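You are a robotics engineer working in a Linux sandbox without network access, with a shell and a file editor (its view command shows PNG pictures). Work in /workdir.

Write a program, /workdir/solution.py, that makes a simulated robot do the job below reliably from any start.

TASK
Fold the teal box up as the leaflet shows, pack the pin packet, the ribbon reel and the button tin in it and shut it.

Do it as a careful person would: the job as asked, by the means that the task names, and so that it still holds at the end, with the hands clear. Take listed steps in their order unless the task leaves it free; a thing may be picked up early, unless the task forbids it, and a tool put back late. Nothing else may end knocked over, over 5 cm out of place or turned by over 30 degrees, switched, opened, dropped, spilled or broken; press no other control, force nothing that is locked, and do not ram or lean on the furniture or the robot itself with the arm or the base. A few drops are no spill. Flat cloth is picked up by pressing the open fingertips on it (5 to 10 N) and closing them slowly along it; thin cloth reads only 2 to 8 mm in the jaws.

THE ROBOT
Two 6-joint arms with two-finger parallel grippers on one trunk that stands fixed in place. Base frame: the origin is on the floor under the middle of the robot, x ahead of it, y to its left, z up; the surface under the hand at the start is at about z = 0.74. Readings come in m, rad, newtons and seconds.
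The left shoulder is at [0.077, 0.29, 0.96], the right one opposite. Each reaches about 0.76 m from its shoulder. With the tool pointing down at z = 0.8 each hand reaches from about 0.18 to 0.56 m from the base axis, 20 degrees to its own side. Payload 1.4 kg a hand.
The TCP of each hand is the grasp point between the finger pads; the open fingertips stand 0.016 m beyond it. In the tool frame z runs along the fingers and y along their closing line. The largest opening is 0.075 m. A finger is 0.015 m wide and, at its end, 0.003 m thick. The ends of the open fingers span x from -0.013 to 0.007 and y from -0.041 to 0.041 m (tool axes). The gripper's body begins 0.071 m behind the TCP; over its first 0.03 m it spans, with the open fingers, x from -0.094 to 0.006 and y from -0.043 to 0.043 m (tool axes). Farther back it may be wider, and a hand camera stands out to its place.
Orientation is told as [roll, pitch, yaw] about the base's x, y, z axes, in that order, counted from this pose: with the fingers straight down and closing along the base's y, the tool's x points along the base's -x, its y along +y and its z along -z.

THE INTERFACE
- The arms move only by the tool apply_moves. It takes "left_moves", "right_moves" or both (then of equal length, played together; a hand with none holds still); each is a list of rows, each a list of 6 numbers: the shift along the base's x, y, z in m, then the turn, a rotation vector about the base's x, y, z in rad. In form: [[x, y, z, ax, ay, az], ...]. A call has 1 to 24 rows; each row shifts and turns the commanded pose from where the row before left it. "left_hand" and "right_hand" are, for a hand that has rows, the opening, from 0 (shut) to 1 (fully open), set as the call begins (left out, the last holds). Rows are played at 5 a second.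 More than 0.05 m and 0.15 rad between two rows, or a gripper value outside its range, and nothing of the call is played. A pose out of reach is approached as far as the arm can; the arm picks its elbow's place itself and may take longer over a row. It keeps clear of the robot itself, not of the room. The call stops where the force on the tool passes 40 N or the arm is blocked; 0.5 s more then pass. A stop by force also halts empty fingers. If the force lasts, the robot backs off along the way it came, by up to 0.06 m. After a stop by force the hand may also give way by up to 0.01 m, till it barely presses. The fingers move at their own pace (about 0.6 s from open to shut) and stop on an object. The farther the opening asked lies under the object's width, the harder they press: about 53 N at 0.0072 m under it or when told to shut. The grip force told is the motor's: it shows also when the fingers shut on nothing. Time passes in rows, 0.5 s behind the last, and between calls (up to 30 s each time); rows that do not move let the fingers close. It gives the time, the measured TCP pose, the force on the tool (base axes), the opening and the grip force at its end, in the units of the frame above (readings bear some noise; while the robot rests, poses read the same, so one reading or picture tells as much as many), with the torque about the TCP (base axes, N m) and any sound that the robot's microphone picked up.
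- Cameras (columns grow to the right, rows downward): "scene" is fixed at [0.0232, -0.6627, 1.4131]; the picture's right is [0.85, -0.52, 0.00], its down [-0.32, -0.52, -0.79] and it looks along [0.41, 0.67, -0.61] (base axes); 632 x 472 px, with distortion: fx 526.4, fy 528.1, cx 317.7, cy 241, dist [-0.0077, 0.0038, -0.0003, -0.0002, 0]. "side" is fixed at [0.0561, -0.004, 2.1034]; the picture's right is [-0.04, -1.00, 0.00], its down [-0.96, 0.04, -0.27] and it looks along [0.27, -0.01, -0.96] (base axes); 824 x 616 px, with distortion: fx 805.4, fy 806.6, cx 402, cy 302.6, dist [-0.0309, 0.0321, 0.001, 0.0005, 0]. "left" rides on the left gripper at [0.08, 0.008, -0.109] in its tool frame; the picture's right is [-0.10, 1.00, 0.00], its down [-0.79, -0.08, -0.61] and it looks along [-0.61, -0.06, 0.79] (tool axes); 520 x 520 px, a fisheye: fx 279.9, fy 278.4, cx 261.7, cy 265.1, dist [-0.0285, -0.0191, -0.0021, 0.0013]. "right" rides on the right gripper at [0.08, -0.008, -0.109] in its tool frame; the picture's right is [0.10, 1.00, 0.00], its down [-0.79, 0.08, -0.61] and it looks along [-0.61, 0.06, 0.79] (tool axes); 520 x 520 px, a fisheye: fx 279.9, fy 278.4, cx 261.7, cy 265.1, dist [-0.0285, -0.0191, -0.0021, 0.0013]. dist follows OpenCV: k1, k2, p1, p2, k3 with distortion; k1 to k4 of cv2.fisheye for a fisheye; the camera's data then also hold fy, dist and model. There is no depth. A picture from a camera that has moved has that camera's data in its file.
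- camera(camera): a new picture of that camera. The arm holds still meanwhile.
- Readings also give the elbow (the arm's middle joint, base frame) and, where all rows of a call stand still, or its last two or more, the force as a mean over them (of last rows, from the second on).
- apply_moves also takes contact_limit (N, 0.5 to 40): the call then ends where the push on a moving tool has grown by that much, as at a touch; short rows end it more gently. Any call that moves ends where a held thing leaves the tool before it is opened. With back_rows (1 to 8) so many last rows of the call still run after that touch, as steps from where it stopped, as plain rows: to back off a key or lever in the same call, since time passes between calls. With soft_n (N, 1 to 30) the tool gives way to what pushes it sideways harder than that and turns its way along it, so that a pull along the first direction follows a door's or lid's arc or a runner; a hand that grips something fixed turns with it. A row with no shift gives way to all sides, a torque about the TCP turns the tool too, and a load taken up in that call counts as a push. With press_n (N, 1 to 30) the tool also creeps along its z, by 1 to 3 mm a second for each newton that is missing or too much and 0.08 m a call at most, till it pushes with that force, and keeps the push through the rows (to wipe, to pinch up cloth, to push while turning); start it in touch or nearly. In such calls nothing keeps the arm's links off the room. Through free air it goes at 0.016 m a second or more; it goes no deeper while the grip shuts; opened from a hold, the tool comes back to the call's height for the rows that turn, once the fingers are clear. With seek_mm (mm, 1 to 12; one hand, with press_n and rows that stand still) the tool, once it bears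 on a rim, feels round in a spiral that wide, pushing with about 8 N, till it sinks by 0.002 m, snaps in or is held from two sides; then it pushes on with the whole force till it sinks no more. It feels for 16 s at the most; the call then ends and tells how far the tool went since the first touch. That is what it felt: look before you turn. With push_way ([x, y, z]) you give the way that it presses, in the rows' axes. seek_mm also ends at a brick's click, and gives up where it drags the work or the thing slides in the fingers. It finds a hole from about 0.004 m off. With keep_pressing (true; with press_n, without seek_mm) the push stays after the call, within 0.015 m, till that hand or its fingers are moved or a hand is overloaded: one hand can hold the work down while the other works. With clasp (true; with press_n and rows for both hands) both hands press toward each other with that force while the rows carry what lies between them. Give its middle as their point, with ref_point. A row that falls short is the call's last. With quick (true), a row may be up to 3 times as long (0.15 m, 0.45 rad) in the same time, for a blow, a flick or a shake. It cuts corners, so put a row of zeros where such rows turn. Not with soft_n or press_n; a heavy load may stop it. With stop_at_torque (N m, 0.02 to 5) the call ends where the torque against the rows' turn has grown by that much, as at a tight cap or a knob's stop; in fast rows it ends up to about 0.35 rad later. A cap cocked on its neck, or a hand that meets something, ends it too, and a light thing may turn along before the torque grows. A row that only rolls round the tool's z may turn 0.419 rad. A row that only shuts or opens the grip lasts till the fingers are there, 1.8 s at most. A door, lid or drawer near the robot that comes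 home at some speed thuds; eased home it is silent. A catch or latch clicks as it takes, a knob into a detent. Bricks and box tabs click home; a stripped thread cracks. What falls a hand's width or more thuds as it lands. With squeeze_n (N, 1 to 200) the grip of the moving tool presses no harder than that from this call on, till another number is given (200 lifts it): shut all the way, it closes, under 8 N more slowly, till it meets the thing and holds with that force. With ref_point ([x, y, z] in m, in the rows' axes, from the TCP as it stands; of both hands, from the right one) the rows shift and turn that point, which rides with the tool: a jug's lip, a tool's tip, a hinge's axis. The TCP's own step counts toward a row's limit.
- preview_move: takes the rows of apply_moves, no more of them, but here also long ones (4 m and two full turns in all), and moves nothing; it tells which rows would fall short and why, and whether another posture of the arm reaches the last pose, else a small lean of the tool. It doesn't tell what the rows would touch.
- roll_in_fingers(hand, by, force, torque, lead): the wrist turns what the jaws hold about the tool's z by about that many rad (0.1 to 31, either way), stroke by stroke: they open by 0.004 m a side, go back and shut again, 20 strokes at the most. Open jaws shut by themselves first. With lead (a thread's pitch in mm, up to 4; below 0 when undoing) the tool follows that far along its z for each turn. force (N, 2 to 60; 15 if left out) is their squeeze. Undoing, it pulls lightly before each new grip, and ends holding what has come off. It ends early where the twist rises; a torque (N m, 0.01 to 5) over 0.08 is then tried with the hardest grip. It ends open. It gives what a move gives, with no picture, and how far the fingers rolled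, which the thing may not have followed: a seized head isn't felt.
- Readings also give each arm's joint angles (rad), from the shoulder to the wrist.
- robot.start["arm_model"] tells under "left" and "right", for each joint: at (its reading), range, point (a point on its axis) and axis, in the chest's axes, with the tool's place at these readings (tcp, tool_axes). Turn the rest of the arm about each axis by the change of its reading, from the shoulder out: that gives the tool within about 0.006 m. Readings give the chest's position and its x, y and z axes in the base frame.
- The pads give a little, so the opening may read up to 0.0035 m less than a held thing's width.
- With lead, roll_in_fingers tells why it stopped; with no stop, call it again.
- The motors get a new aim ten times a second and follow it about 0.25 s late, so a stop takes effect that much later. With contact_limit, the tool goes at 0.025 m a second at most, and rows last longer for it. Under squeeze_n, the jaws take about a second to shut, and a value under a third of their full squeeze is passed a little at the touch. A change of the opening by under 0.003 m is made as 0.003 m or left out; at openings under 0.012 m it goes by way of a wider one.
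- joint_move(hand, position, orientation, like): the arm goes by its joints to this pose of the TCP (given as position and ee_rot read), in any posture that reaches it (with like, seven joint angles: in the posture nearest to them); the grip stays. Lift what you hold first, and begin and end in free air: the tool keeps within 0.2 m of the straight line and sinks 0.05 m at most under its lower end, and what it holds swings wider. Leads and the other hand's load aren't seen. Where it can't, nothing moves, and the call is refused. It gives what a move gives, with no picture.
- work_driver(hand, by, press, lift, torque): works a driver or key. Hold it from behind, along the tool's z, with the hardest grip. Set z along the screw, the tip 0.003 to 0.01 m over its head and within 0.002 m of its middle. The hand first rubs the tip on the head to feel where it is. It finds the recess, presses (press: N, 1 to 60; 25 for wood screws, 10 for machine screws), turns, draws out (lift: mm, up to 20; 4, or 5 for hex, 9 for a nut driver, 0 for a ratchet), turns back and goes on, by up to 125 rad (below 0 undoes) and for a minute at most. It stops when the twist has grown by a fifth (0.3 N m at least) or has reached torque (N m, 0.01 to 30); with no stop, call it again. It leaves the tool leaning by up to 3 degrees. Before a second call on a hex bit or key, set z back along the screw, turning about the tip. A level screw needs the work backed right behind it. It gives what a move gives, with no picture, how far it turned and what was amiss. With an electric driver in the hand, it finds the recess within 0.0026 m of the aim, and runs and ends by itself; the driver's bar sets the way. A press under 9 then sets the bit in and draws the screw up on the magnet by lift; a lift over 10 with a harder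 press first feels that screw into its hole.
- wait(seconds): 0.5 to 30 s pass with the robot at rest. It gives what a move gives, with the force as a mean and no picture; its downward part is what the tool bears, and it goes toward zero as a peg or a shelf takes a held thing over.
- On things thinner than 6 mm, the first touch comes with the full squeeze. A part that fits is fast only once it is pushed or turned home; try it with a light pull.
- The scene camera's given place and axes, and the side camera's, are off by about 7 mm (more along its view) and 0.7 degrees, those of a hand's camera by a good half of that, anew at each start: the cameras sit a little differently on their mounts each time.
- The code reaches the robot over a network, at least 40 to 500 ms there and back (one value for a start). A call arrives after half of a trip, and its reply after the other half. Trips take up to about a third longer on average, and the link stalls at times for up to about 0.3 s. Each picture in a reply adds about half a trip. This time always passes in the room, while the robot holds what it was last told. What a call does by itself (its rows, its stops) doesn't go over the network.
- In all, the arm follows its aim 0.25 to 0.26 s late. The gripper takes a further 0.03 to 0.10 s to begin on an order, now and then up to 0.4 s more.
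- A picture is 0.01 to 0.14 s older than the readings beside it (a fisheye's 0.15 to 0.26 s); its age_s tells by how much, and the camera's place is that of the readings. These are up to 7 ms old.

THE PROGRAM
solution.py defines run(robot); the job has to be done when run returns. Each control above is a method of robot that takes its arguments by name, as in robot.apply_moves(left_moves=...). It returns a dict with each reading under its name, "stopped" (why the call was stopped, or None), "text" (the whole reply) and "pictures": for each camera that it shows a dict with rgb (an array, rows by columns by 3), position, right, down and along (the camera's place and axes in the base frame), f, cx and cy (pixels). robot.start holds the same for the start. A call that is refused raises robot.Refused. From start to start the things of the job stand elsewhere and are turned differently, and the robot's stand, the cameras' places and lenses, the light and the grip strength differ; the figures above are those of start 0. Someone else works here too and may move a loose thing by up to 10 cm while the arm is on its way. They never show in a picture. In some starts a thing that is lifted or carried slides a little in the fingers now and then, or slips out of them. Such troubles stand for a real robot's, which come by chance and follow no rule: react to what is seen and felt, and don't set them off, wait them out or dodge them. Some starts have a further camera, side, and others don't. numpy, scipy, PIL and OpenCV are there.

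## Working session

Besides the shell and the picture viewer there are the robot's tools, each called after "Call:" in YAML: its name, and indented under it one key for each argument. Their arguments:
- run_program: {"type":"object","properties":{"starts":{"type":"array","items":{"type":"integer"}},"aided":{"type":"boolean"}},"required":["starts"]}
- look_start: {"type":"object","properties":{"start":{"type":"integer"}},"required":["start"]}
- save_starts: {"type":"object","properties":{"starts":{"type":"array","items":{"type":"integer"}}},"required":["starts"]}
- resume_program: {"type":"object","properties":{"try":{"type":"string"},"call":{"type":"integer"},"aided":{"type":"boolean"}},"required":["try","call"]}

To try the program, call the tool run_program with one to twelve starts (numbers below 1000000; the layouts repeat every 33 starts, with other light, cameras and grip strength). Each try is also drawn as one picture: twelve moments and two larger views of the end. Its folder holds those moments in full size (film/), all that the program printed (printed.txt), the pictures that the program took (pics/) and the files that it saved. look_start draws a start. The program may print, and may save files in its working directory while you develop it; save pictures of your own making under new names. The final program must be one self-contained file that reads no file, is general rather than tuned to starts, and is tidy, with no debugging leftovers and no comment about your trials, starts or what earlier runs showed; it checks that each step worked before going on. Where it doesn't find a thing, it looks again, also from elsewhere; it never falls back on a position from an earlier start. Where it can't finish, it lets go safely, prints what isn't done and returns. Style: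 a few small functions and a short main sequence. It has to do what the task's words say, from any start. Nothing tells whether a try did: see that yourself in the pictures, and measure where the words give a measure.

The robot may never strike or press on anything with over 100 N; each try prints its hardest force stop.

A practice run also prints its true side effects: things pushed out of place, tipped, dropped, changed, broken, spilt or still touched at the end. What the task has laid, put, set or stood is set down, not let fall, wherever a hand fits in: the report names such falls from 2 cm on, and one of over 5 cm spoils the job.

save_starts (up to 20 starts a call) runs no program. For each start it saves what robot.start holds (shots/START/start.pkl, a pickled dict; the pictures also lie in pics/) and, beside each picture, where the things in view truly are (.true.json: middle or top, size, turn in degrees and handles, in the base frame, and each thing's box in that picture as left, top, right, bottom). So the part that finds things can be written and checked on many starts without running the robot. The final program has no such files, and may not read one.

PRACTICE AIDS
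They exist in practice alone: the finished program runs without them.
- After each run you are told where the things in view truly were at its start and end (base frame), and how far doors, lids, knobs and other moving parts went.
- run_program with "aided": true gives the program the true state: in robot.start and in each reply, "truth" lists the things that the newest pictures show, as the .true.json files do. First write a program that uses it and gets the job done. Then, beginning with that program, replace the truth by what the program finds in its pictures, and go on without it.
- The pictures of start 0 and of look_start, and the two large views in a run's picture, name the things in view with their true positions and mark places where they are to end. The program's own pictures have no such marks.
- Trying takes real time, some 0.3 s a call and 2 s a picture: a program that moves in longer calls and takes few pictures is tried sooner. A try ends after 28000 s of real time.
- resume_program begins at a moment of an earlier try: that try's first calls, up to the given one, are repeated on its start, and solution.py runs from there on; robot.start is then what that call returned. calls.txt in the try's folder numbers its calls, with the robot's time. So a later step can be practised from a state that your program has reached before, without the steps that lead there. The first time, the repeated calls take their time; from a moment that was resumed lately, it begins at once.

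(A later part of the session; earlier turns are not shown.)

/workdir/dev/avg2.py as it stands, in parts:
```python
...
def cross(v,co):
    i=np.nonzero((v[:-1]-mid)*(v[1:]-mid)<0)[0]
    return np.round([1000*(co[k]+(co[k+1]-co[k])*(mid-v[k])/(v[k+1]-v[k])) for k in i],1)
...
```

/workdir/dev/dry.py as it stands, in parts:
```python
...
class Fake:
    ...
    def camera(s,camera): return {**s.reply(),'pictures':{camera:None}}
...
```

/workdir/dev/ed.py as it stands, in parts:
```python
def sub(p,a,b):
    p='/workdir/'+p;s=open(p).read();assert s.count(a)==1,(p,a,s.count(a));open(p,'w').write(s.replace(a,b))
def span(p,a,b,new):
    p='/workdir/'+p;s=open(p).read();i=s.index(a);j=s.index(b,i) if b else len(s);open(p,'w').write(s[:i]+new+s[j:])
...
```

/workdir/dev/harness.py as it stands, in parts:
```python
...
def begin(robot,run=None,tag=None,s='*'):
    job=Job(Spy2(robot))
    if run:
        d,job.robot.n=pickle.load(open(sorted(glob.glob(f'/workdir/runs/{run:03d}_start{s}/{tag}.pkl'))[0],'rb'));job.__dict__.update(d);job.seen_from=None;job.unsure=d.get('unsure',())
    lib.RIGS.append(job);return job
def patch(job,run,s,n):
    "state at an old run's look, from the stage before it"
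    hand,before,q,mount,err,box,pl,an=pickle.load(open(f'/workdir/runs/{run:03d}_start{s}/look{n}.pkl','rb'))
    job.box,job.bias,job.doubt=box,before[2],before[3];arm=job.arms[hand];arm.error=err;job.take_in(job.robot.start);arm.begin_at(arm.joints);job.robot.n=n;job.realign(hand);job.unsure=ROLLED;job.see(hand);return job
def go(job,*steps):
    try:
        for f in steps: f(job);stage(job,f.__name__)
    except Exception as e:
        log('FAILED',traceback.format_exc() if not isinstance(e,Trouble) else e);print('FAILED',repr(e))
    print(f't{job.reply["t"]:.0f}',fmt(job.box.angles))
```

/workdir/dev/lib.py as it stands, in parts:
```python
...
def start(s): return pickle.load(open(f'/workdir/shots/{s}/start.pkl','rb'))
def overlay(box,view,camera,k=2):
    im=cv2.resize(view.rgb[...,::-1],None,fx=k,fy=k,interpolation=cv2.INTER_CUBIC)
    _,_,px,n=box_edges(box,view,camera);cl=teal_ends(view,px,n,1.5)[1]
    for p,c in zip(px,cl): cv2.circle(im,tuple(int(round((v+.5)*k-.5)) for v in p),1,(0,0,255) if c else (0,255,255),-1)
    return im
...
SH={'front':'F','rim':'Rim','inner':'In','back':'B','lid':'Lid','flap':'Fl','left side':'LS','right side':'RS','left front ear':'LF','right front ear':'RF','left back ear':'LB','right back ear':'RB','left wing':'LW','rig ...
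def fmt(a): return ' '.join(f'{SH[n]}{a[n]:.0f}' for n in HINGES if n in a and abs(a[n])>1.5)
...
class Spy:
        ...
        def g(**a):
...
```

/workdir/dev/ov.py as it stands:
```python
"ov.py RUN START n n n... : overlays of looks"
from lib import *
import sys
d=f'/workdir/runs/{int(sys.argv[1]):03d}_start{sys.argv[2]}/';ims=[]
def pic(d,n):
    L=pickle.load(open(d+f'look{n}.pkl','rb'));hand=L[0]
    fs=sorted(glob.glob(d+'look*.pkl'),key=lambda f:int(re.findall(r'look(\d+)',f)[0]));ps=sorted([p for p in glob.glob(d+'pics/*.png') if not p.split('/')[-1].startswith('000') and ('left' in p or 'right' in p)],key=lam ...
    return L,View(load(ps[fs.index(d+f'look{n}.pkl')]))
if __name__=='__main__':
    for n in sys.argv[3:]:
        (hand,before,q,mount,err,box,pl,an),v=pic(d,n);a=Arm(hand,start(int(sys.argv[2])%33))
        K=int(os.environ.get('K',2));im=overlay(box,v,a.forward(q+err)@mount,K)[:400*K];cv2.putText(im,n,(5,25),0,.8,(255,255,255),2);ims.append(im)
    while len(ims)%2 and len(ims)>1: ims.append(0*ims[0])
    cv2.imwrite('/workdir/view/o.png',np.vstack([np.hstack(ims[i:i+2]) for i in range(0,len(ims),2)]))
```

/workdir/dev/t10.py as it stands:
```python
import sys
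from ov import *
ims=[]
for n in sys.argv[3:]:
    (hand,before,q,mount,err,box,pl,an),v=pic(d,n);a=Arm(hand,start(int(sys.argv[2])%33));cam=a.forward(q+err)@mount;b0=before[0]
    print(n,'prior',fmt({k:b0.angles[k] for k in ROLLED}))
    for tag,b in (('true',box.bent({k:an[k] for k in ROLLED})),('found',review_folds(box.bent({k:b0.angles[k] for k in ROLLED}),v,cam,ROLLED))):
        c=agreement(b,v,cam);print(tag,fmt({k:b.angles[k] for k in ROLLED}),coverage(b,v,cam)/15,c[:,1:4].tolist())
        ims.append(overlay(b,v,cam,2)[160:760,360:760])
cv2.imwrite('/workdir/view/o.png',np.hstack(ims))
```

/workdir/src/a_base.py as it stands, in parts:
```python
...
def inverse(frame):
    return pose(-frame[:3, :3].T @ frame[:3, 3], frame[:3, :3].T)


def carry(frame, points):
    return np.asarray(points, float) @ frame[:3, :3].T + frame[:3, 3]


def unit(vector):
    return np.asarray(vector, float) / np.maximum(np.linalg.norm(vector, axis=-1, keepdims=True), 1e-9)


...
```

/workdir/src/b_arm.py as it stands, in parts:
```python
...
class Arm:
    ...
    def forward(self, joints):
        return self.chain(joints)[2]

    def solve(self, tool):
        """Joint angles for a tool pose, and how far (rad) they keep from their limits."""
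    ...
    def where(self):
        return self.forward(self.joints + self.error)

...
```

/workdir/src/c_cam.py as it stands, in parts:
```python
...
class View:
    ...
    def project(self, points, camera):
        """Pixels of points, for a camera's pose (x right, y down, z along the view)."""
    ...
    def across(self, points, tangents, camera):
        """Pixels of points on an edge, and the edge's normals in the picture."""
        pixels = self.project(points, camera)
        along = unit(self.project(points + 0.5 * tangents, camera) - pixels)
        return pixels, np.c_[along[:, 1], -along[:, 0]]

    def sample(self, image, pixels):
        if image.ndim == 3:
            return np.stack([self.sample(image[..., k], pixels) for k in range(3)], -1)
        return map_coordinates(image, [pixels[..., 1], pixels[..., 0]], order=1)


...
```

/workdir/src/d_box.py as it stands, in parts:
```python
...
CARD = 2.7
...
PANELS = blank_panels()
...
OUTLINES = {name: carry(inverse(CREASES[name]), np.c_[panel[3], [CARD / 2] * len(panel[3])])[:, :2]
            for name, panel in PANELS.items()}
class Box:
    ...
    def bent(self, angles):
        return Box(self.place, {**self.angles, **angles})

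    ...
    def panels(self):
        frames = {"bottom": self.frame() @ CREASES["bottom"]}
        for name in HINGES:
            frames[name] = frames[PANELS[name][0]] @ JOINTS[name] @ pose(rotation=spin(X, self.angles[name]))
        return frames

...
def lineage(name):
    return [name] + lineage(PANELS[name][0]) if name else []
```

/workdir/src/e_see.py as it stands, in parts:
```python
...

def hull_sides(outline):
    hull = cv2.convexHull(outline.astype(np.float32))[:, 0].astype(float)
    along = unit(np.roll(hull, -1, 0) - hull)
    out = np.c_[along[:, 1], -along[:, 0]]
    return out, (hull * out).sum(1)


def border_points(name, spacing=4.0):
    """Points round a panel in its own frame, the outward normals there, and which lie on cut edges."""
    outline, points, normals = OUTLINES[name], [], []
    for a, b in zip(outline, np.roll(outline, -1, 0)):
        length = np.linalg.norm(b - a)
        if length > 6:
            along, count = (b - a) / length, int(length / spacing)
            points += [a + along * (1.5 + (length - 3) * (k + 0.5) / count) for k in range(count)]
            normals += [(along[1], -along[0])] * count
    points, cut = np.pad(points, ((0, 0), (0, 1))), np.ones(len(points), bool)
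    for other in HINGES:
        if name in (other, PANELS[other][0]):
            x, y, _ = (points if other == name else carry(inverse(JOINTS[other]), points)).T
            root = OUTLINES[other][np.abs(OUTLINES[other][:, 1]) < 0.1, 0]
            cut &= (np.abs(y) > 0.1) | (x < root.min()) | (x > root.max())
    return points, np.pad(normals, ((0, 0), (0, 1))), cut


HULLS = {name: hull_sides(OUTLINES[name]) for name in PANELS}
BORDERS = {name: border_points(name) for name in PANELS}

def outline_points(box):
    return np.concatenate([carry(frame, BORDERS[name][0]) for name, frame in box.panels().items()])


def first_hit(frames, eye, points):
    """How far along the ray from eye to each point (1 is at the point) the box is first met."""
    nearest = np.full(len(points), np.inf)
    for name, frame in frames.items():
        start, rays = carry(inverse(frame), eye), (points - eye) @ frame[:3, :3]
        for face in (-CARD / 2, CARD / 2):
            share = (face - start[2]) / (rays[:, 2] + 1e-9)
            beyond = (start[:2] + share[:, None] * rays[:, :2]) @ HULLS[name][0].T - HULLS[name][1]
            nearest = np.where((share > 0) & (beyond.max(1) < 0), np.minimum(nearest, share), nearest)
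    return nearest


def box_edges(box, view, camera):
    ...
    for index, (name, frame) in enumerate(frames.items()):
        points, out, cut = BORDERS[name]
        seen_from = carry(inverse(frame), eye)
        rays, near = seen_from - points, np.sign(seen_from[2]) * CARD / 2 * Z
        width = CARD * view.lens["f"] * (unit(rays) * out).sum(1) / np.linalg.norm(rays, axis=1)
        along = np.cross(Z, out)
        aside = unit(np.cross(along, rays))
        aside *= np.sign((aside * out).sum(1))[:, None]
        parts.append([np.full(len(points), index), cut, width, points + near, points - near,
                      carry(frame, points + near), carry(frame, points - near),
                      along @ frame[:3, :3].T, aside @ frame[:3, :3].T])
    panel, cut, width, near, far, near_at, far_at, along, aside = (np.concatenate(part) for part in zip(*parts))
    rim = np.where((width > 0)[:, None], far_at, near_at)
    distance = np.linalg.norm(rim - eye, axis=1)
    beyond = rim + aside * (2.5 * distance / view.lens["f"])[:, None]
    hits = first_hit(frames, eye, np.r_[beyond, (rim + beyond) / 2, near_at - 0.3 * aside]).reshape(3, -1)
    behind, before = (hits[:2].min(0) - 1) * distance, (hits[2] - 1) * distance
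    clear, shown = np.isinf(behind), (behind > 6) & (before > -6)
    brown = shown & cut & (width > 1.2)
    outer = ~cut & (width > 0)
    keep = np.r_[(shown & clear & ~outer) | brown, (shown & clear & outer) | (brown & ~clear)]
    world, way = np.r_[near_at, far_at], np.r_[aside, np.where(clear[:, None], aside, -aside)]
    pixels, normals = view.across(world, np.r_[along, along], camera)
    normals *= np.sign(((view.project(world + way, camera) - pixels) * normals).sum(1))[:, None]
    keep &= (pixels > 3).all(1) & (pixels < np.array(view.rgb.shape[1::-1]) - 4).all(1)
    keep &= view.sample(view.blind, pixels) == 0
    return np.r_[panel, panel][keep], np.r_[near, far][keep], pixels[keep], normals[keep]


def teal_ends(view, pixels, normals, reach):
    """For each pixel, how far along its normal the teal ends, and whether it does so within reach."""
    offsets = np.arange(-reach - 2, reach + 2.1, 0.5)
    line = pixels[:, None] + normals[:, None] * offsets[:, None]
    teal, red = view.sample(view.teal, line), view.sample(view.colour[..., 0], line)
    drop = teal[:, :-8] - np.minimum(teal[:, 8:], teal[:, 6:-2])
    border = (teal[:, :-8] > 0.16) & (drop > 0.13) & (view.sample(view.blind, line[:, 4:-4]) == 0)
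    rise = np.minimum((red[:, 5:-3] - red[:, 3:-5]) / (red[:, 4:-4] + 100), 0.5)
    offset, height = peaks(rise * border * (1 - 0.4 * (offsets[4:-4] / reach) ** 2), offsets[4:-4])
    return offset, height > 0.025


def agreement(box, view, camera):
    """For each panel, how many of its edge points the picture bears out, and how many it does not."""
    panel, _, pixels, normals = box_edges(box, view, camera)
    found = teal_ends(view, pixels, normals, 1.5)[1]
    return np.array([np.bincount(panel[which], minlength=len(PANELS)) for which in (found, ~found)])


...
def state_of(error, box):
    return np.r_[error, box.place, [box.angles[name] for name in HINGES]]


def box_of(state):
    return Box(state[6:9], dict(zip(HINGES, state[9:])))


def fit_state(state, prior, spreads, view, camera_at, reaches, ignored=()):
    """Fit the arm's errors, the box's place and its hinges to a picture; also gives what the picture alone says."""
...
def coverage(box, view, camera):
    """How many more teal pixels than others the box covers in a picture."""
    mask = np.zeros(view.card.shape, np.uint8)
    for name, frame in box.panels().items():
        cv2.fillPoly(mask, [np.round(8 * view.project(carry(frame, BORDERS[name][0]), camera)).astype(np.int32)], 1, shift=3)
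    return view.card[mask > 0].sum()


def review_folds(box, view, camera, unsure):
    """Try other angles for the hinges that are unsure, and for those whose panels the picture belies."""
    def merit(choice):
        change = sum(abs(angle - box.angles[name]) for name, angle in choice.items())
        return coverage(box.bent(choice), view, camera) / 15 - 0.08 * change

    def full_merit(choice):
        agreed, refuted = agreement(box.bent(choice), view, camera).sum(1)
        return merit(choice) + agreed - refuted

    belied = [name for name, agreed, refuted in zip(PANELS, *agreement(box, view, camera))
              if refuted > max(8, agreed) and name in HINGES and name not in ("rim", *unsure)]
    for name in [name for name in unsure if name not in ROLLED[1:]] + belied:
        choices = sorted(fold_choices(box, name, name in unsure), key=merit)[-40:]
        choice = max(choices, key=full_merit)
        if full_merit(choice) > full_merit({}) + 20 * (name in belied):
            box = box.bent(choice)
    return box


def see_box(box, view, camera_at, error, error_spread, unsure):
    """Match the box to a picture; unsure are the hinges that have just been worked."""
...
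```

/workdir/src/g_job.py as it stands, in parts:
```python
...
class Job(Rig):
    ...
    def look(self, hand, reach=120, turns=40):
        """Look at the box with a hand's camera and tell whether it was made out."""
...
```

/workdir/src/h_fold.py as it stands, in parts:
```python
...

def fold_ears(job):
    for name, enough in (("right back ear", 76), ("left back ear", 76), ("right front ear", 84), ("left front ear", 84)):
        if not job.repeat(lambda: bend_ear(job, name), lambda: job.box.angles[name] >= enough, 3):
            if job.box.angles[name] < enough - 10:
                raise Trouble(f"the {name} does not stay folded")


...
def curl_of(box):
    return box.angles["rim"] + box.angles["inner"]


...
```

```bash
cd /workdir/dev; cat > reg.py <<'E'
"replay looks: reg.py [pattern] [front]"
import sys
pat=sys.argv[1];mode=sys.argv[2] if len(sys.argv)>2 else 'all';sys.argv=['x','73','26']
from ov import *
from multiprocessing import Pool
def one(f):
    d=os.path.dirname(f)+'/';n=int(re.findall(r'look(\d+)',f)[0]);s=int(re.findall(r'start(\d+)',f)[0])
    try: (hand,before,q,mount,err,box,pl,an),v=pic(d,n)
    except Exception as e: return None
    b0,un,bias,doubt=before
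    if un and isinstance(un[0],dict): un=list(un[0]) if 'front' not in un[0] and 'rim' not in un[0] else ROLLED
    if mode=='front' and 'rim' not in un: return None
    if mode=='lid' and not (set(un)&set(RAISED)): return None
    if mode=='unsure' and not un: return None
    a=Arm(hand,start(s%33));own=np.arange(6)+6*HANDS.index(hand)
    if mode=='front':
        b0=b0.bent({k:an[k] for k in an if k not in ROLLED})
        if abs(b0.angles['front']-an.get('front',0))>15: b0=b0.bent({'front':an['front']-8})
        c=an.get('rim',0)+an.get('inner',0)
        if abs(curl_of(b0)-c)>40: b0=b0.bent({'rim':.4*(c+20),'inner':.6*(c+20)})
    sc,ang,sp,K,p=see_box(b0,v,lambda e:a.forward(q+e)@mount,bias[own],np.sqrt(np.diag(doubt)[own]+PLAY**2),un)
    if sc<.5: return f'{d[14:]}{n} score {sc:.2f}'
    S=np.r_[np.sqrt(np.diag(doubt)[own]+PLAY**2),30,30,10,sp];m=np.r_[bias[own],box.place,ang]
    x=m+S**2*np.linalg.solve(np.eye(len(m))+K*S**2,p-K@m);g=dict(zip(HINGES,x[9:]))
    for t in (g,an):
        if 'rim' in t and 'inner' in t: t['inner']+=t['rim'];t['rim']=0
    bad=' '.join(f'{SH[k]}{g[k]:.0f}/{an[k]:.0f}' for k in an if abs(an[k]-g[k])>(8 if k=='inner' else 5))
    return f'{d[14:]}{n} s{sc:.2f} {bad}' if bad else ''
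with Pool(2) as P: R=[r for r in P.map(one,sorted(glob.glob(f'/workdir/runs/{pat}/look*.pkl'))) if r is not None]
print(len(R),'looks');print('\n'.join(r for r in R if r))
E
time OMP_NUM_THREADS=1 python3 reg.py '07*' front
```

```text
28 looks
072_start26/201 s0.83 In19/28
072_start26/280 s0.82 In17/27
073_start20/235 s0.84 In16/28
073_start20/284 s0.85 F9/14
073_start26/201 s0.82 In19/28
073_start26/244 s0.77 In113/79 F24/16
real	0m48.550s
user	1m27.431s
sys	0m2.515s
```

```bash
cd /workdir/dev; cat ed.py; python3 - <<'E'
from ed import *
sub(E,"""        parts.append([np.full(len(points), index), cut, width, points + near, points - near,""","""        parts.append([np.full(len(points), index), cut, width, np.abs(unit(rays)[:, 2]), points + near, points - near,""")
sub(E,"""    panel, cut, width, near, far, near_at, far_at, along, aside = (np.concatenate(part) for part in zip(*parts))""","""    panel, cut, width, facing, near, far, near_at, far_at, along, aside = map(np.concatenate, zip(*parts))""")
sub(E,"""(behind > 6) & (before > -6)""","""(behind > 6) & (before > -6) & (facing > 0.12)""")
E
python3 t10.py 073 26 244; time OMP_NUM_THREADS=1 python3 reg.py '07*' front
```

```text
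def sub(p,a,b):
    p='/workdir/'+p;s=open(p).read();assert s.count(a)==1,(p,a,s.count(a));open(p,'w').write(s.replace(a,b))
def span(p,a,b,new):
    p='/workdir/'+p;s=open(p).read();i=s.index(a);j=s.index(b,i) if b else len(s);open(p,'w').write(s[:i]+new+s[j:])
A,B,C,D,E,F,G,H,I=['src/'+n for n in 'a_base.py b_arm.py c_cam.py d_box.py e_see.py f_goods.py g_job.py h_fold.py i_lid.py'.split()]
244 prior F17 Rim37 In41
true F16 Rim43 In36 3043.5334 [[20, 0, 0], [1, 41, 0]]
found F33 Rim6 In57 3063.6667 [[12, 37, 0], [9, 3, 0]]
28 looks
073_start20/235 s0.86 In16/28
073_start26/201 s0.80 In18/28
073_start26/244 s0.76 In112/79 F24/16
real	0m44.988s
user	1m9.900s
sys	0m2.440s
```

View /workdir/view/o.png

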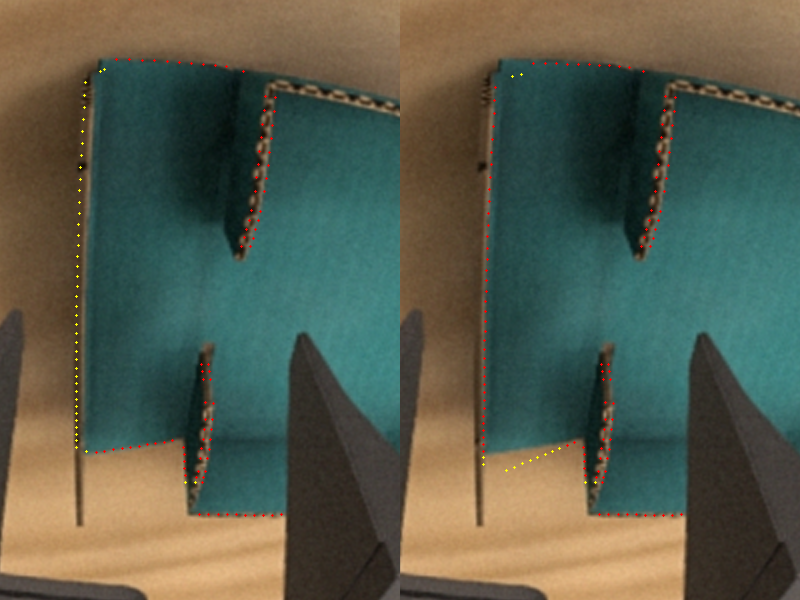

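```bash
cd /workdir/dev; cp ../src/e_see.py ../old/e_see_073.py; python3 - <<'E'
from ed import *
span(E,"def hull_sides","def border_points","")
span(E,"HULLS = {name","def outline_points",'''def solid(name):
    """The planes that bound a panel in its own frame, as outward normals and offsets, and which of them are teal."""
    corners = np.pad(cv2.convexHull(OUTLINES[name].astype(np.float32))[:, 0].astype(float), ((0, 0), (0, 1)))
    ends, (points, _, cut) = np.roll(corners, -1, 0), BORDERS[name]
    out = np.cross(unit(ends - corners), Z)
    nearest = np.linalg.norm(points - (corners + ends)[:, None] / 2, axis=-1).argmin(1)
    return np.r_[out, [Z, -Z]], np.r_[(corners * out).sum(1), CARD / 2, CARD / 2], np.r_[~cut[nearest], True, True]


BORDERS = {name: border_points(name) for name in PANELS}
SOLIDS = {name: solid(name) for name in PANELS}


''')
span(E,"def first_hit","def teal_ends",'''def first_hit(frames, eye, rays):
    """How near the box is first met along each ray (1 at the ray's end, 0 for never), and whether it is teal there."""
    nearness, teal = np.zeros(len(rays)), np.zeros(len(rays), bool)
    for name, frame in frames.items():
        normals, offsets, faces = SOLIDS[name]
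        outside = normals @ carry(inverse(frame), eye) - offsets
        crossings, toward = (-normals / outside[:, None]) @ frame[:3, :3].T @ rays.T, outside > 0
        entry = crossings[toward].min(0)
        hit = entry > np.maximum(crossings[~toward].max(0), nearness)
        nearness[hit], teal[hit] = entry[hit], faces[toward][crossings[toward][:, hit].argmin(0)]
    return nearness, teal


def box_edges(box, view, camera):
    """Where teal should end in a picture: the panel, the place in it, the pixel and the way out of the teal."""
    frames, eye, parts = box.panels(), camera[:3, 3], []
    for index, (name, frame) in enumerate(frames.items()):
        points, out, _ = BORDERS[name]
        parts += [[np.full(len(points), index), points + face, carry(frame, points + face), np.cross(Z, out) @ frame[:3, :3].T]
                  for face in (CARD / 2 * Z, -CARD / 2 * Z)]
    panel, local, world, along = map(np.concatenate, zip(*parts))
    length = np.linalg.norm(world - eye, axis=1)
    aside = unit(np.cross(along, world - eye)) * length[:, None] / view.lens["f"]
    nearness, teal = first_hit(frames, eye, np.concatenate([world - eye + k * aside for k in (-1.5, -0.1, 0.1, 1.2)]))
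    nearness, teal = nearness.reshape(4, -1), teal.reshape(4, -1)
    keep = (teal[0] == teal[1]) & (teal[1] != teal[2]) & (teal[2] == teal[3]) & ((nearness[1:3].max(0) - 1) * length < 6)
    panel, local, world, along, way = (part[keep] for part in (panel, local, world, along, np.where(teal[0], 1, -1)[:, None] * aside))
    pixels, normals = view.across(world, along, camera)
    normals *= np.sign(((view.project(world + way, camera) - pixels) * normals).sum(1))[:, None]
    keep = (pixels > 3).all(1) & (pixels < np.array(view.rgb.shape[1::-1]) - 4).all(1) & (view.sample(view.blind, pixels) == 0)
    return panel[keep], local[keep], pixels[keep], normals[keep]


''')
E
grep -n "HULLS\|first_hit" ../src/*.py *.py | cut -c1-120; python3 t10.py 073 26 244; time OMP_NUM_THREADS=1 python3 reg.py '07*' front
```

```text
../src/e_see.py:40:def first_hit(frames, eye, rays):
../src/e_see.py:63:    nearness, teal = first_hit(frames, eye, np.concatenate([world - eye + k * aside for k in (-1.5, -
244 prior F17 Rim37 In41
true F16 Rim43 In36 3043.5334 [[20, 0, 22], [1, 1, 0]]
found F21 Rim34 In40 3048.4 [[18, 0, 34], [3, 2, 0]]
28 looks
072_start26/201 s0.83 In18/28
072_start26/280 s0.84 In17/27
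073_start20/235 s0.81 In15/28
073_start26/201 s0.79 In20/28
real	0m37.966s
user	1m9.656s
sys	0m2.465s
```

View /workdir/view/o.png

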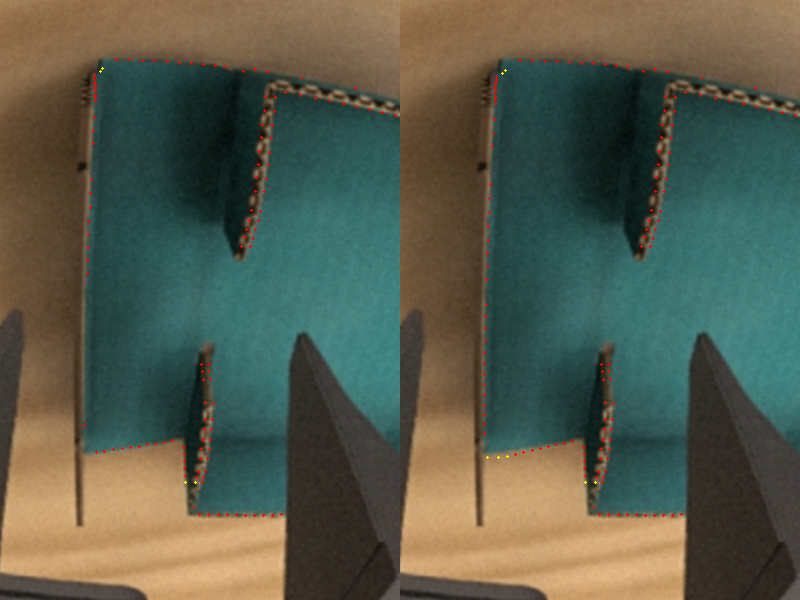

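```bash
cd /workdir/dev; time OMP_NUM_THREADS=1 python3 reg.py '07[123]*' all
```

```text
300 looks
071_start0/35 s0.80 LS10/21 LF16/0 F12/0
071_start17/217 s0.85 Fl8/0
071_start17/228 s0.82 Fl12/0
071_start17/239 s0.85 Fl12/0
071_start17/250 s0.83 Fl12/0
071_start17/261 s0.83 Fl12/0
071_start17/272 s0.85 Fl12/0
071_start17/283 s0.82 Fl12/0
071_start17/29 s0.84 RS4/20 RB12/0 RF48/-0
071_start17/40 s0.88 RB8/0
071_start17/8 score 0.12
072_start26/108 s0.81 LB0/-22
072_start26/141 s0.86 LB0/-22 LF0/-22
072_start26/201 s0.83 In18/28
072_start26/211 s0.82 In26/34
072_start9/123 s0.85 LB0/-12
072_start9/135 s0.87 LB0/-12 LF0/-12
072_start9/29 s0.72 RS12/20 RB12/0
072_start9/6 score 0.12
073_start12/25 s0.83 F6/-0
073_start12/36 s0.77 LS13/7
073_start12/47 s0.79 LS8/14 LF16/0
073_start12/6 score 0.07
073_start20/225 s0.83 In7/16
073_start20/235 s0.84 In19/28
073_start20/31 s0.76 LS14/9
073_start20/5 score 0.15
073_start20/64 s0.92 F6/0
073_start25/5 score 0.04
073_start26/260 s0.79 In118/69 F33/38
073_start26/267 score 0.30
073_start26/270 s0.86 In181/80 F33/39
073_start26/277 s0.83 In181/80 F33/38
073_start26/303 s0.91 LW12/20
073_start26/428 score 0.04
073_start26/456 score 0.00
073_start26/462 score 0.00
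073_start26/80 s0.80 LS9/20
073_start3/8 score 0.05
real	4m37.441s
user	8m7.041s
sys	0m2.611s
```

```bash
cd /workdir/dev; cat > t11.py <<'E'
import sys
from ov import *
ims=[]
for n in sys.argv[3:]:
    (hand,before,q,mount,err,box,pl,an),v=pic(d,n);a=Arm(hand,start(int(sys.argv[2])%33));b0,un,bias,doubt=before
    if un and isinstance(un[0],dict): un=list(un[0]) if 'front' not in un[0] and 'rim' not in un[0] else ROLLED
    own=np.arange(6)+6*HANDS.index(hand);cam_at=lambda e:a.forward(q+e)@mount;spread=np.sqrt(np.diag(doubt)[own]+PLAY**2)
    print(n,un,'prior',fmt(b0.angles),'| true',fmt(an),'| old',fmt(box.angles))
    ignored=[name for name in HINGES if set(lineage(name))&set(un)]
    prior,spreads=state_of(bias[own],b0),np.r_[spread,30,30,10,[0]*14]
    st=fit_state(prior,prior,spreads,v,cam_at,(24,14,8,5,3),ignored)[0];cam=cam_at(st[:6]);b1=box_of(st)
    for tag,b in (('true',b1.bent(an)),('found',review_folds(b1,v,cam,un))):
        c=agreement(b,v,cam);print(tag,fmt(b.angles),round(coverage(b,v,cam)/15),c.sum(1))
        ims.append(overlay(b,v,cam,2)[:800,100:940])
cv2.imwrite('/workdir/view/o.png',cv2.resize(np.vstack([np.hstack(ims[i:i+2]) for i in range(0,len(ims),2)]),None,fx=.85,fy=.85,interpolation=cv2.INTER_AREA))
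E
python3 t11.py 073 26 80;python3 t11.py 072 9 29; python3 t11.py 071 17 29
```

```text
80 ['left side'] prior LS18 RS60 | true LS20 | old LS18 RS61
true LS20 RS60 5311 [210  49]
found LS8 RS60 5288 [261  52]
29 ['right side'] prior  | true RS20 | old RS17
true RS20 5243 [193  95]
found RS8 RB12 5218 [242  77]
29 ['right side'] prior  | true RS20 | old RS5
true RS20 5238 [232  72]
found RS4 RF48 RB12 5254 [294  38]
```

View /workdir/view/o.png

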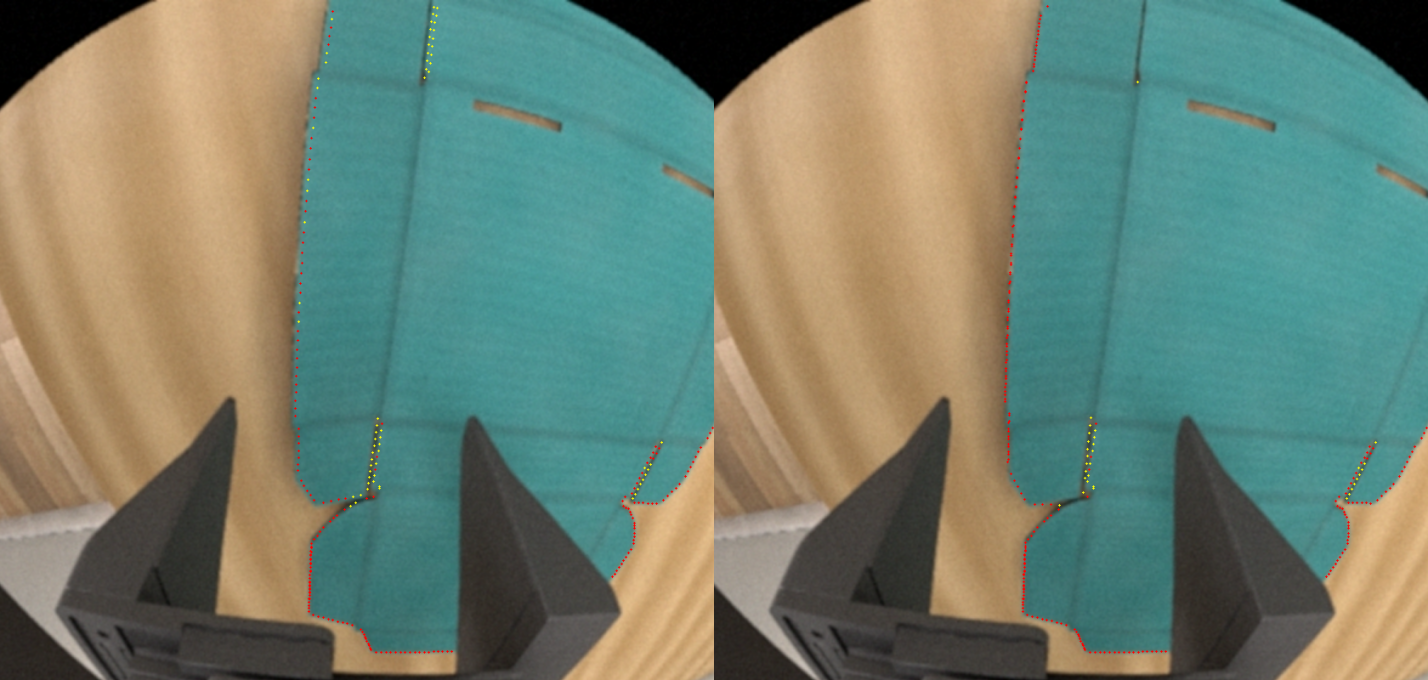

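```bash
cd /workdir/dev; python3 - <<'E'
from ed import *
span(E,"    nearness, teal = first_hit(frames, eye, np.conc","    pixels, normals = view.across(world, along",'''    nearness, teal = first_hit(frames, eye, world - eye + np.multiply.outer([-0.01, 0.01], aside))
    keep = (teal[0] != teal[1]) & ((nearness.max(0) - 1) * length < 6)
    panel, local, world, along, way = (part[keep] for part in (panel, local, world, along, (2 * teal[0, :, None] - 1) * aside))
    nearness, teal = first_hit(frames, eye, world - eye + np.multiply.outer([-1.5, 1.2, 2.2, 3.2], way))
    keep = teal[0] & ~teal[1] & ((nearness[1:].min(0) > 0) | ~teal[2:].any(0))
''')
sub(E,"    keep = (pixels > 3).all(1)","    keep &= (pixels > 3).all(1)")
sub(E,"""    nearness, teal = np.zeros(len(rays)), np.zeros(len(rays), bool)
""","""    nearness, teal = np.zeros(rays.shape[:-1]), np.zeros(rays.shape[:-1], bool)
""")
sub(E,"""        crossings, toward = (-normals / outside[:, None]) @ frame[:3, :3].T @ rays.T, outside > 0
""","""        crossings, toward = np.inner((-normals / outside[:, None]) @ frame[:3, :3].T, rays), outside > 0
""")
E
python3 t11.py 073 26 80 244;python3 t11.py 072 9 29; python3 t11.py 071 0 35; python3 t11.py 073 12 36 47; python3 t11.py 071 17 29
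```

```text
80 ['left side'] prior LS18 RS60 | true LS20 | old LS18 RS61
true LS20 RS60 5311 [170  25]
found LS4 RS60 5286 [192  22]
244 ['front', 'rim', 'inner'] prior F17 Rim37 In41 LS88 LF93 LB90 RS83 RF90 RB89 | true F16 Rim43 In36 LS87 LF91 RS85 RF90 | old F19 Rim67 In70 LS88 LF93 LB91 RS83 RF90 RB89
true F16 Rim43 In36 LS87 LF91 LB90 RS85 RF90 RB89 3043 [239  24]
found F17 Rim37 In41 LS88 LF93 LB90 RS83 RF90 RB89 3032 [245  42]
29 ['right side'] prior  | true RS20 | old RS17
true RS20 5243 [189  53]
found RS16 5225 [204  39]
35 ['left side'] prior  | true LS21 | old LS23
true LS21 5306 [211  30]
found F12 In4 LS24 5317 [208   8]
36 ['left side'] prior LS22 | true LS7 | old LS13
true LS7 5020 [209  29]
found LS8 5020 [207  29]
47 ['left side'] prior LS31 | true LS14 | old LS15
true LS14 4859 [200  26]
found LS16 4863 [200  26]
29 ['right side'] prior  | true RS20 | old RS5
true RS20 5233 [201  53]
found RS16 5248 [215  41]
```

```bash
cd /workdir/dev; python3 t11.py 073 26 80 >/dev/null; cp ../view/o.png ../view/o1.png; python3 t11.py 071 0 35 >/dev/null; python3 -c "
import cv2,numpy as np
cv2.imwrite('/workdir/view/o.png',np.vstack([cv2.imread('/workdir/view/o1.png'),cv2.imread('/workdir/view/o.png')]))"
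```

```text
(no output)
```

View /workdir/view/o.png

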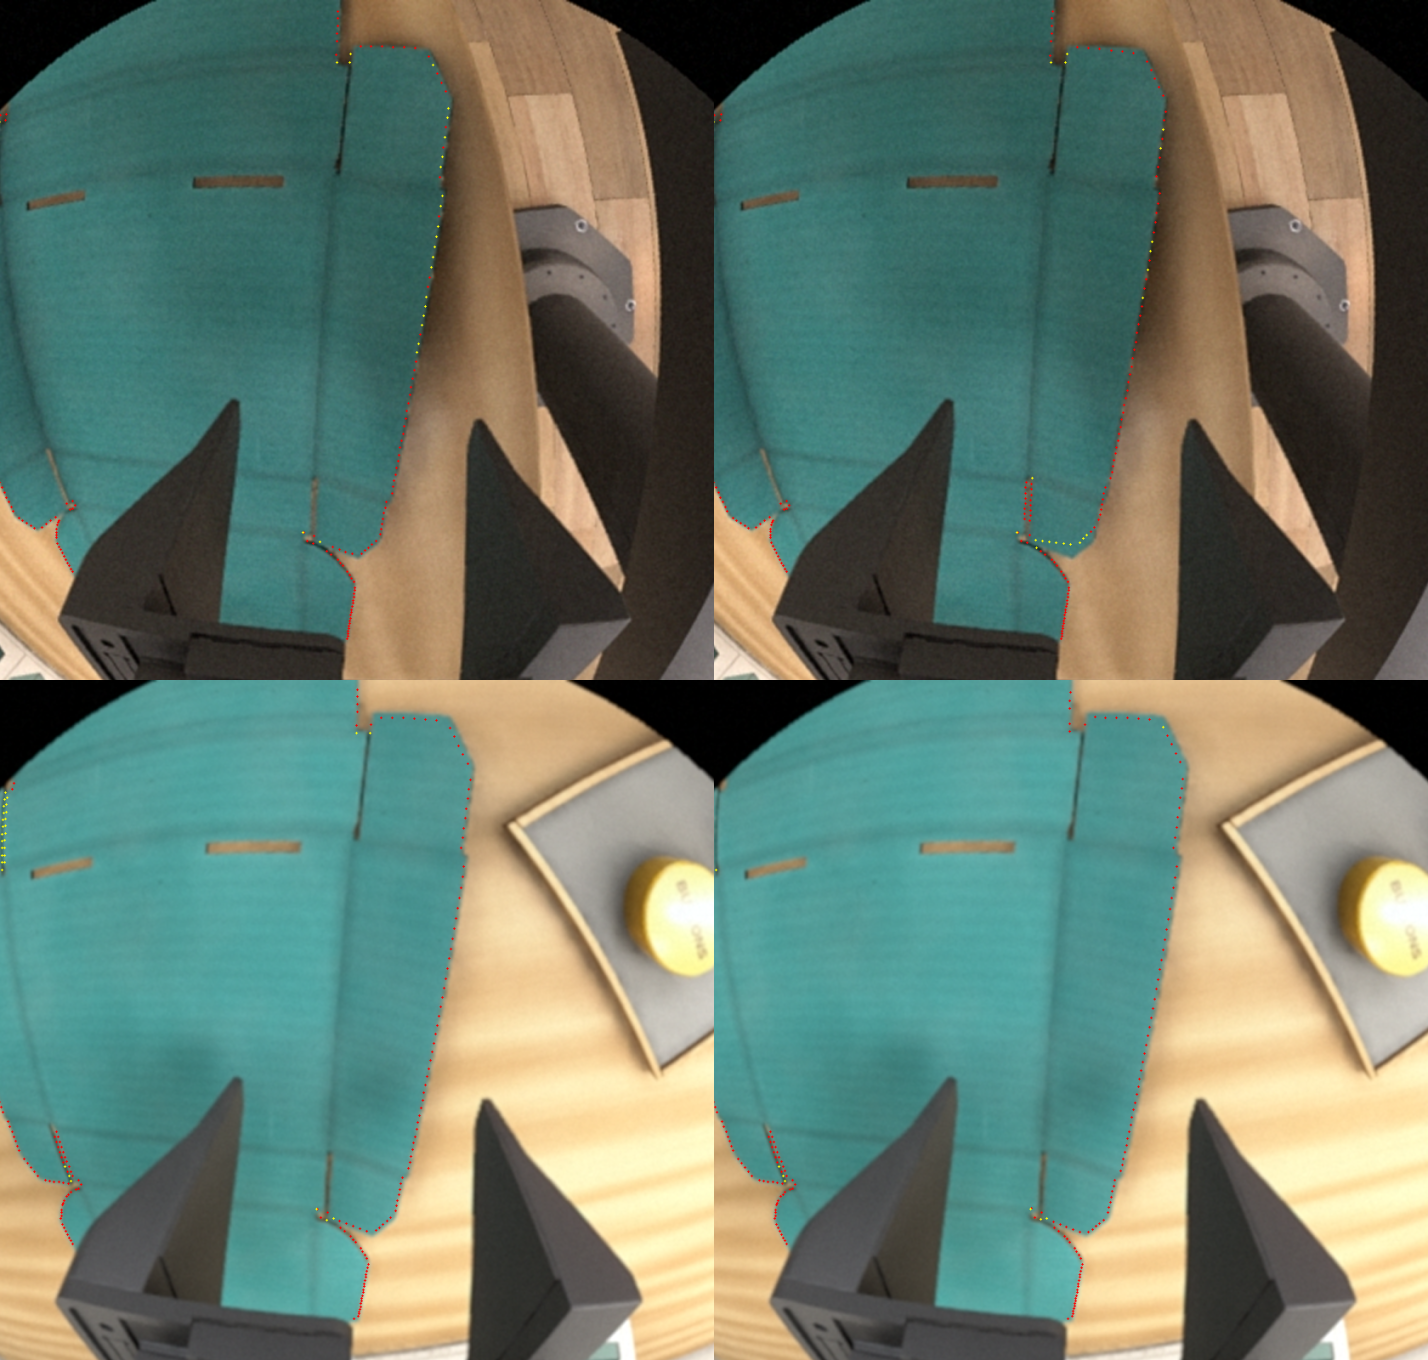

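```bash
cd /workdir/dev; python3 - <<'E'
from ed import *
sub(E,"""world - eye + np.multiply.outer([-1.5, 1.2, 2.2, 3.2], way))""","""world - eye + np.array([-1.5 * way, 1.2 * way, 2.2 * unit(way), 4 * unit(way)]))""")
E
time OMP_NUM_THREADS=1 python3 reg.py '07[123]*' all | grep -v score
```

```text
300 looks
071_start0/35 s0.92 F12/0
071_start17/184 s0.88 Fl8/-0
071_start17/217 s0.86 Fl8/0
071_start17/228 s0.86 Fl12/0
071_start17/239 s0.88 Fl12/0
071_start17/250 s0.85 Fl12/0
071_start17/261 s0.86 Fl12/0
071_start17/272 s0.86 Fl12/0
071_start17/283 s0.84 Fl12/0
071_start26/7 s0.52 LS103/0
072_start26/108 s0.81 LB0/-22
072_start26/141 s0.88 LB0/-22 LF0/-22
072_start26/201 s0.82 In18/28
072_start26/211 s0.83 In26/34
072_start26/7 s0.53 LF8/-0 LS99/0
072_start9/123 s0.86 LB0/-12
072_start9/135 s0.87 LB0/-12 LF0/-12
073_start12/36 s0.84 LS14/7
073_start12/95 s0.89 F12/0
073_start20/235 s0.84 In19/28
073_start20/31 s0.85 LS14/9
073_start26/201 s0.78 In20/28
073_start26/260 s0.79 In118/69 F33/38
073_start26/270 s0.86 In180/80 F33/39
073_start26/277 s0.82 In181/80 F33/38
073_start26/7 s0.53 LF8/-0 LS99/0
real	4m49.741s
user	8m32.607s
sys	0m2.491s
```

```bash
cd /workdir/dev; python3 t11.py 073 12 95; cp ../view/o.png ../view/o1.png; python3 t11.py 071 17 228; python3 -c "
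import cv2,numpy as np
cv2.imwrite('/workdir/view/o.png',cv2.resize(np.vstack([cv2.imread('/workdir/view/o1.png'),cv2.imread('/workdir/view/o.png')]),None,fx=.8,fy=.8,interpolation=cv2.INTER_AREA))"
```

```text
95 ['left side'] prior LS24 | true LS25 | old LS26
true LS25 4911 [179  31]
found F12 In4 LS24 4908 [178  11]
228 ['right side'] prior LS76 RS82 | true LS80 RS80 | old LS76 RS82
true LS80 RS80 4456 [150  45]
found Fl12 LS76 RS82 4507 [149  12]
```

View /workdir/view/o.png

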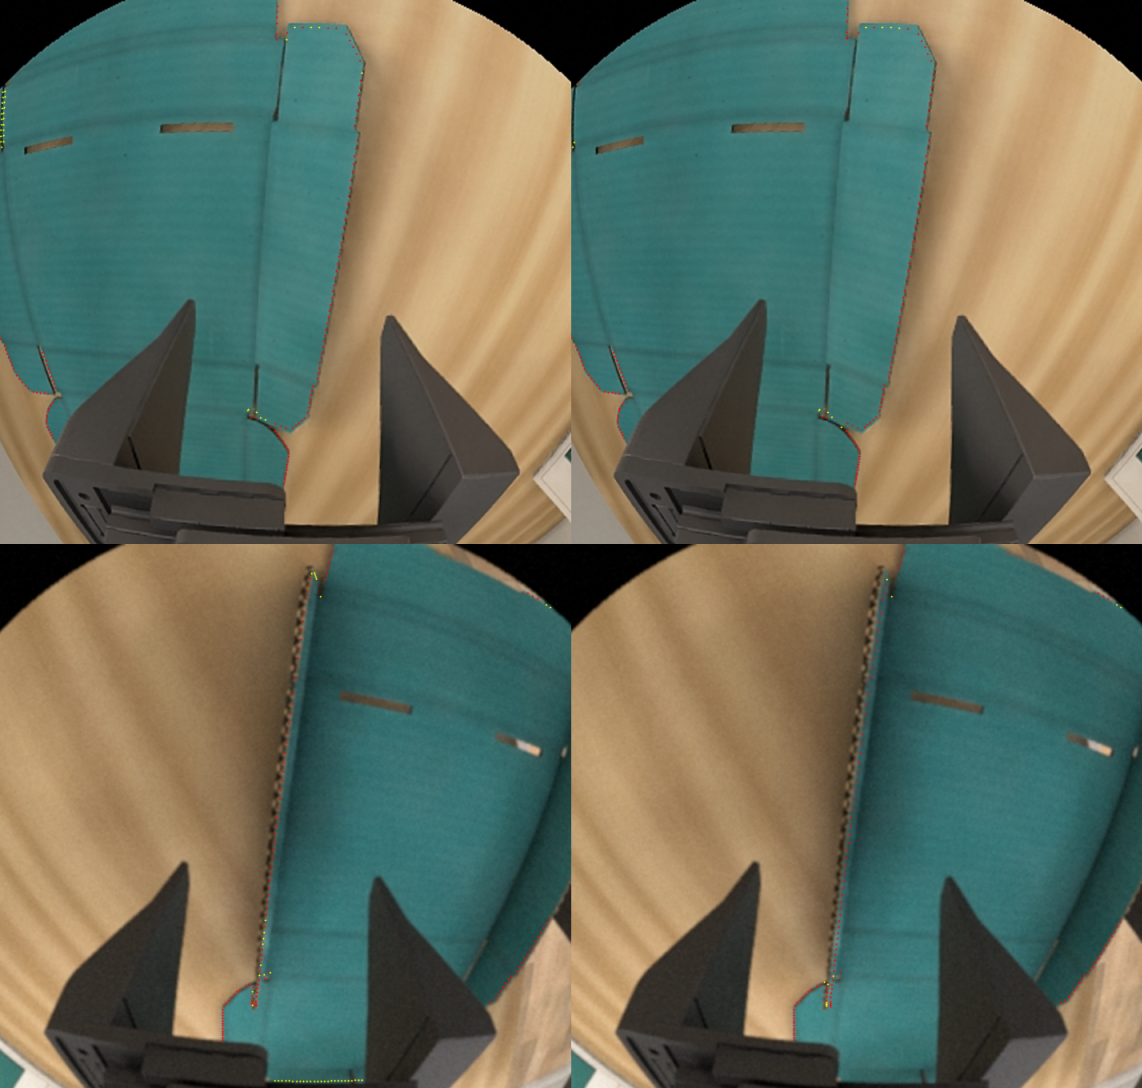

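```bash
cd /workdir/dev; python3 - <<'E'
from ed import *
sub(E,"""    def full_merit(choice):
        agreed, refuted = agreement(box.bent(choice), view, camera).sum(1)
        return merit(choice) + agreed - refuted
""","""    def verdict(choice):
        agreed, refuted = agreement(box.bent(choice), view, camera).sum(1)
        return merit(choice) + agreed - refuted, agreed
""")
sub(E,"""        choice = max(choices, key=full_merit)
        if full_merit(choice) > full_merit({}) + 20 * (name in belied):
""","""        choice = max(choices, key=verdict)
        better, borne_out = np.subtract(verdict(choice), verdict({}))
        if better > 0 and (name in unsure or (better > 20 and borne_out > 6)):
""")
E
python3 t11.py 073 12 95; python3 t11.py 071 17 228
cat > ../solution.py <<'E'
import sys;sys.path.insert(0,'/workdir/dev')
from harness import *
def run(robot):
    go(patch(begin(robot,73,'fold_ears',20),73,20,262), fold_front)
E
cat ../runs/073_start20/calls.txt | sed -n '260,264p'
```

```text
95 ['left side'] prior LS24 | true LS25 | old LS26
true LS25 4911 [179  31]
found LS24 4904 [177  32]
228 ['right side'] prior LS76 RS82 | true LS80 RS80 | old LS76 RS82
true LS80 RS80 4456 [150  45]
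found LS76 RS82 4492 [149  38]
260 599.0 s apply_moves
261 600.7 s apply_moves
262 601.0 s camera
263 605.8 s apply_moves
264 607.1 s apply_moves
```

Call:
resume_program:
  try: "073_start20"
  call: 262
  aided: true

```text
start 20: the program ran to its end; ended at 734 s after 70 calls; force stops 0; side effects: notions flap is still touched; picture: runs/074_start20/film.png
truly, at the start (base frame, m): teal box middle [0.443, -0.15, 0.741], turned 177.0 degrees; pin packet middle [0.363, 0.13, 0.756], turned 111.0 degrees; teal box inside top [0.443, -0.152, 0.743], turned 177.0 degrees; ribbon reel middle [0.433, 0.158, 0.756], turned -72.0 degrees; button tin middle [0.508, 0.172, 0.756], turned 100.0 degrees; teal box right front ear middle [0.345, -0.045, 0.741], turned to -0.0 degrees (shut 90.0, open 0.0); teal box right side middle [0.34, -0.145, 0.741], turned to 0.0 degrees (shut 90.0, open 0.0); goods tray middle [0.435, 0.153, 0.745], turned 108.0 degrees; teal box front wall middle [0.448, -0.052, 0.741], turned to -0.0 degrees (shut 90.0, open 0.0); teal box inner wall middle [0.451, -0.003, 0.741], turned to 0.0 degrees (shut 90.0, open 0.0); teal box wall top middle [0.449, -0.027, 0.741], turned to -0.0 degrees (shut 90.0, open 0.0); teal box right back ear middle [0.335, -0.242, 0.741], turned to 0.0 degrees (shut 90.0, open 0.0); teal box back wall middle [0.437, -0.248, 0.741], turned to -0.0 degrees (shut 90.0, open 0.0); teal box right lid wing middle [0.339, -0.339, 0.741], turned to 0.0 degrees (shut 90.0, open 0.0); teal box left front ear middle [0.551, -0.056, 0.741], turned to -0.0 degrees (shut 90.0, open 0.0); teal box left side middle [0.546, -0.156, 0.741], turned to 0.0 degrees (shut 90.0, open 0.0)
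truly, at the end (base frame, m): teal box middle [0.375, -0.362, 0.742], turned -17.0 degrees; pin packet middle [0.363, 0.13, 0.756], turned 111.0 degrees; teal box inside top [0.376, -0.36, 0.743], turned -17.0 degrees; ribbon reel middle [0.433, 0.158, 0.756], turned -72.0 degrees; button tin middle [0.508, 0.172, 0.756], turned 100.0 degrees; teal box lid flap middle [0.458, -0.094, 0.741], turned to -0.1 degrees (shut 90.0, open 0.0); teal box lid middle [0.432, -0.179, 0.741], turned to -0.0 degrees (shut 90.0, open 0.0); teal box right front ear middle [0.406, -0.456, 0.765], turned to 73.8 degrees (shut 90.0, open 0.0); teal box left front ear middle [0.301, -0.414, 0.764], turned to 91.6 degrees (shut 90.0, open 0.0); teal box inner wall middle [0.336, -0.489, 0.763], turned to 65.8 degrees (shut 90.0, open 0.0); teal box front wall middle [0.346, -0.455, 0.742], turned to 0.2 degrees (shut 90.0, open 0.0); teal box wall top middle [0.339, -0.479, 0.742], turned to 5.4 degrees (shut 90.0, open 0.0); teal box right lid wing middle [0.522, -0.204, 0.742], turned to 0.1 degrees (shut 90.0, open 0.0); teal box left side middle [0.297, -0.337, 0.763], turned to 88.5 degrees (shut 90.0, open 0.0); teal box right side middle [0.455, -0.386, 0.763], turned to 84.4 degrees (shut 90.0, open 0.0); teal box left lid wing middle [0.344, -0.149, 0.742], turned to 0.0 degrees (shut 90.0, open 0.0)
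truly, parts that move: teal box right front ear turns from 90 (shut) to 0 (open) degrees: -0 at the start, -11.5 to 152.6 on the way, 73.8 at the end; teal box right side turns from 90 (shut) to 0 (open) degrees: 0 at the start, 0 to 141.5 on the way, 84.4 at the end; teal box front wall turns from 90 (shut) to 0 (open) degrees: -0 at the start, -0.1 to 8.9 on the way, 0.2 at the end; teal box inner wall turns from 90 (shut) to 0 (open) degrees: 0 at the start, 0 to 125.9 on the way, 65.8 at the end; teal box wall top turns from 90 (shut) to 0 (open) degrees: -0 at the start, -0 to 19.1 on the way, 5.4 at the end; teal box right back ear turns from 90 (shut) to 0 (open) degrees: 0 at the start, -11.6 to 148 on the way, 86.8 at the end; teal box back wall turns from 90 (shut) to 0 (open) degrees: -0 at the start, -0.7 to 0.3 on the way, 0 at the end; teal box right lid wing turns from 90 (shut) to 0 (open) degrees: 0 at the start, 0 to 0.1 on the way, 0.1 at the end
t733 F82 Rim83 In97 LS89 LF93 LB92 RS83 RF74 RB88
```

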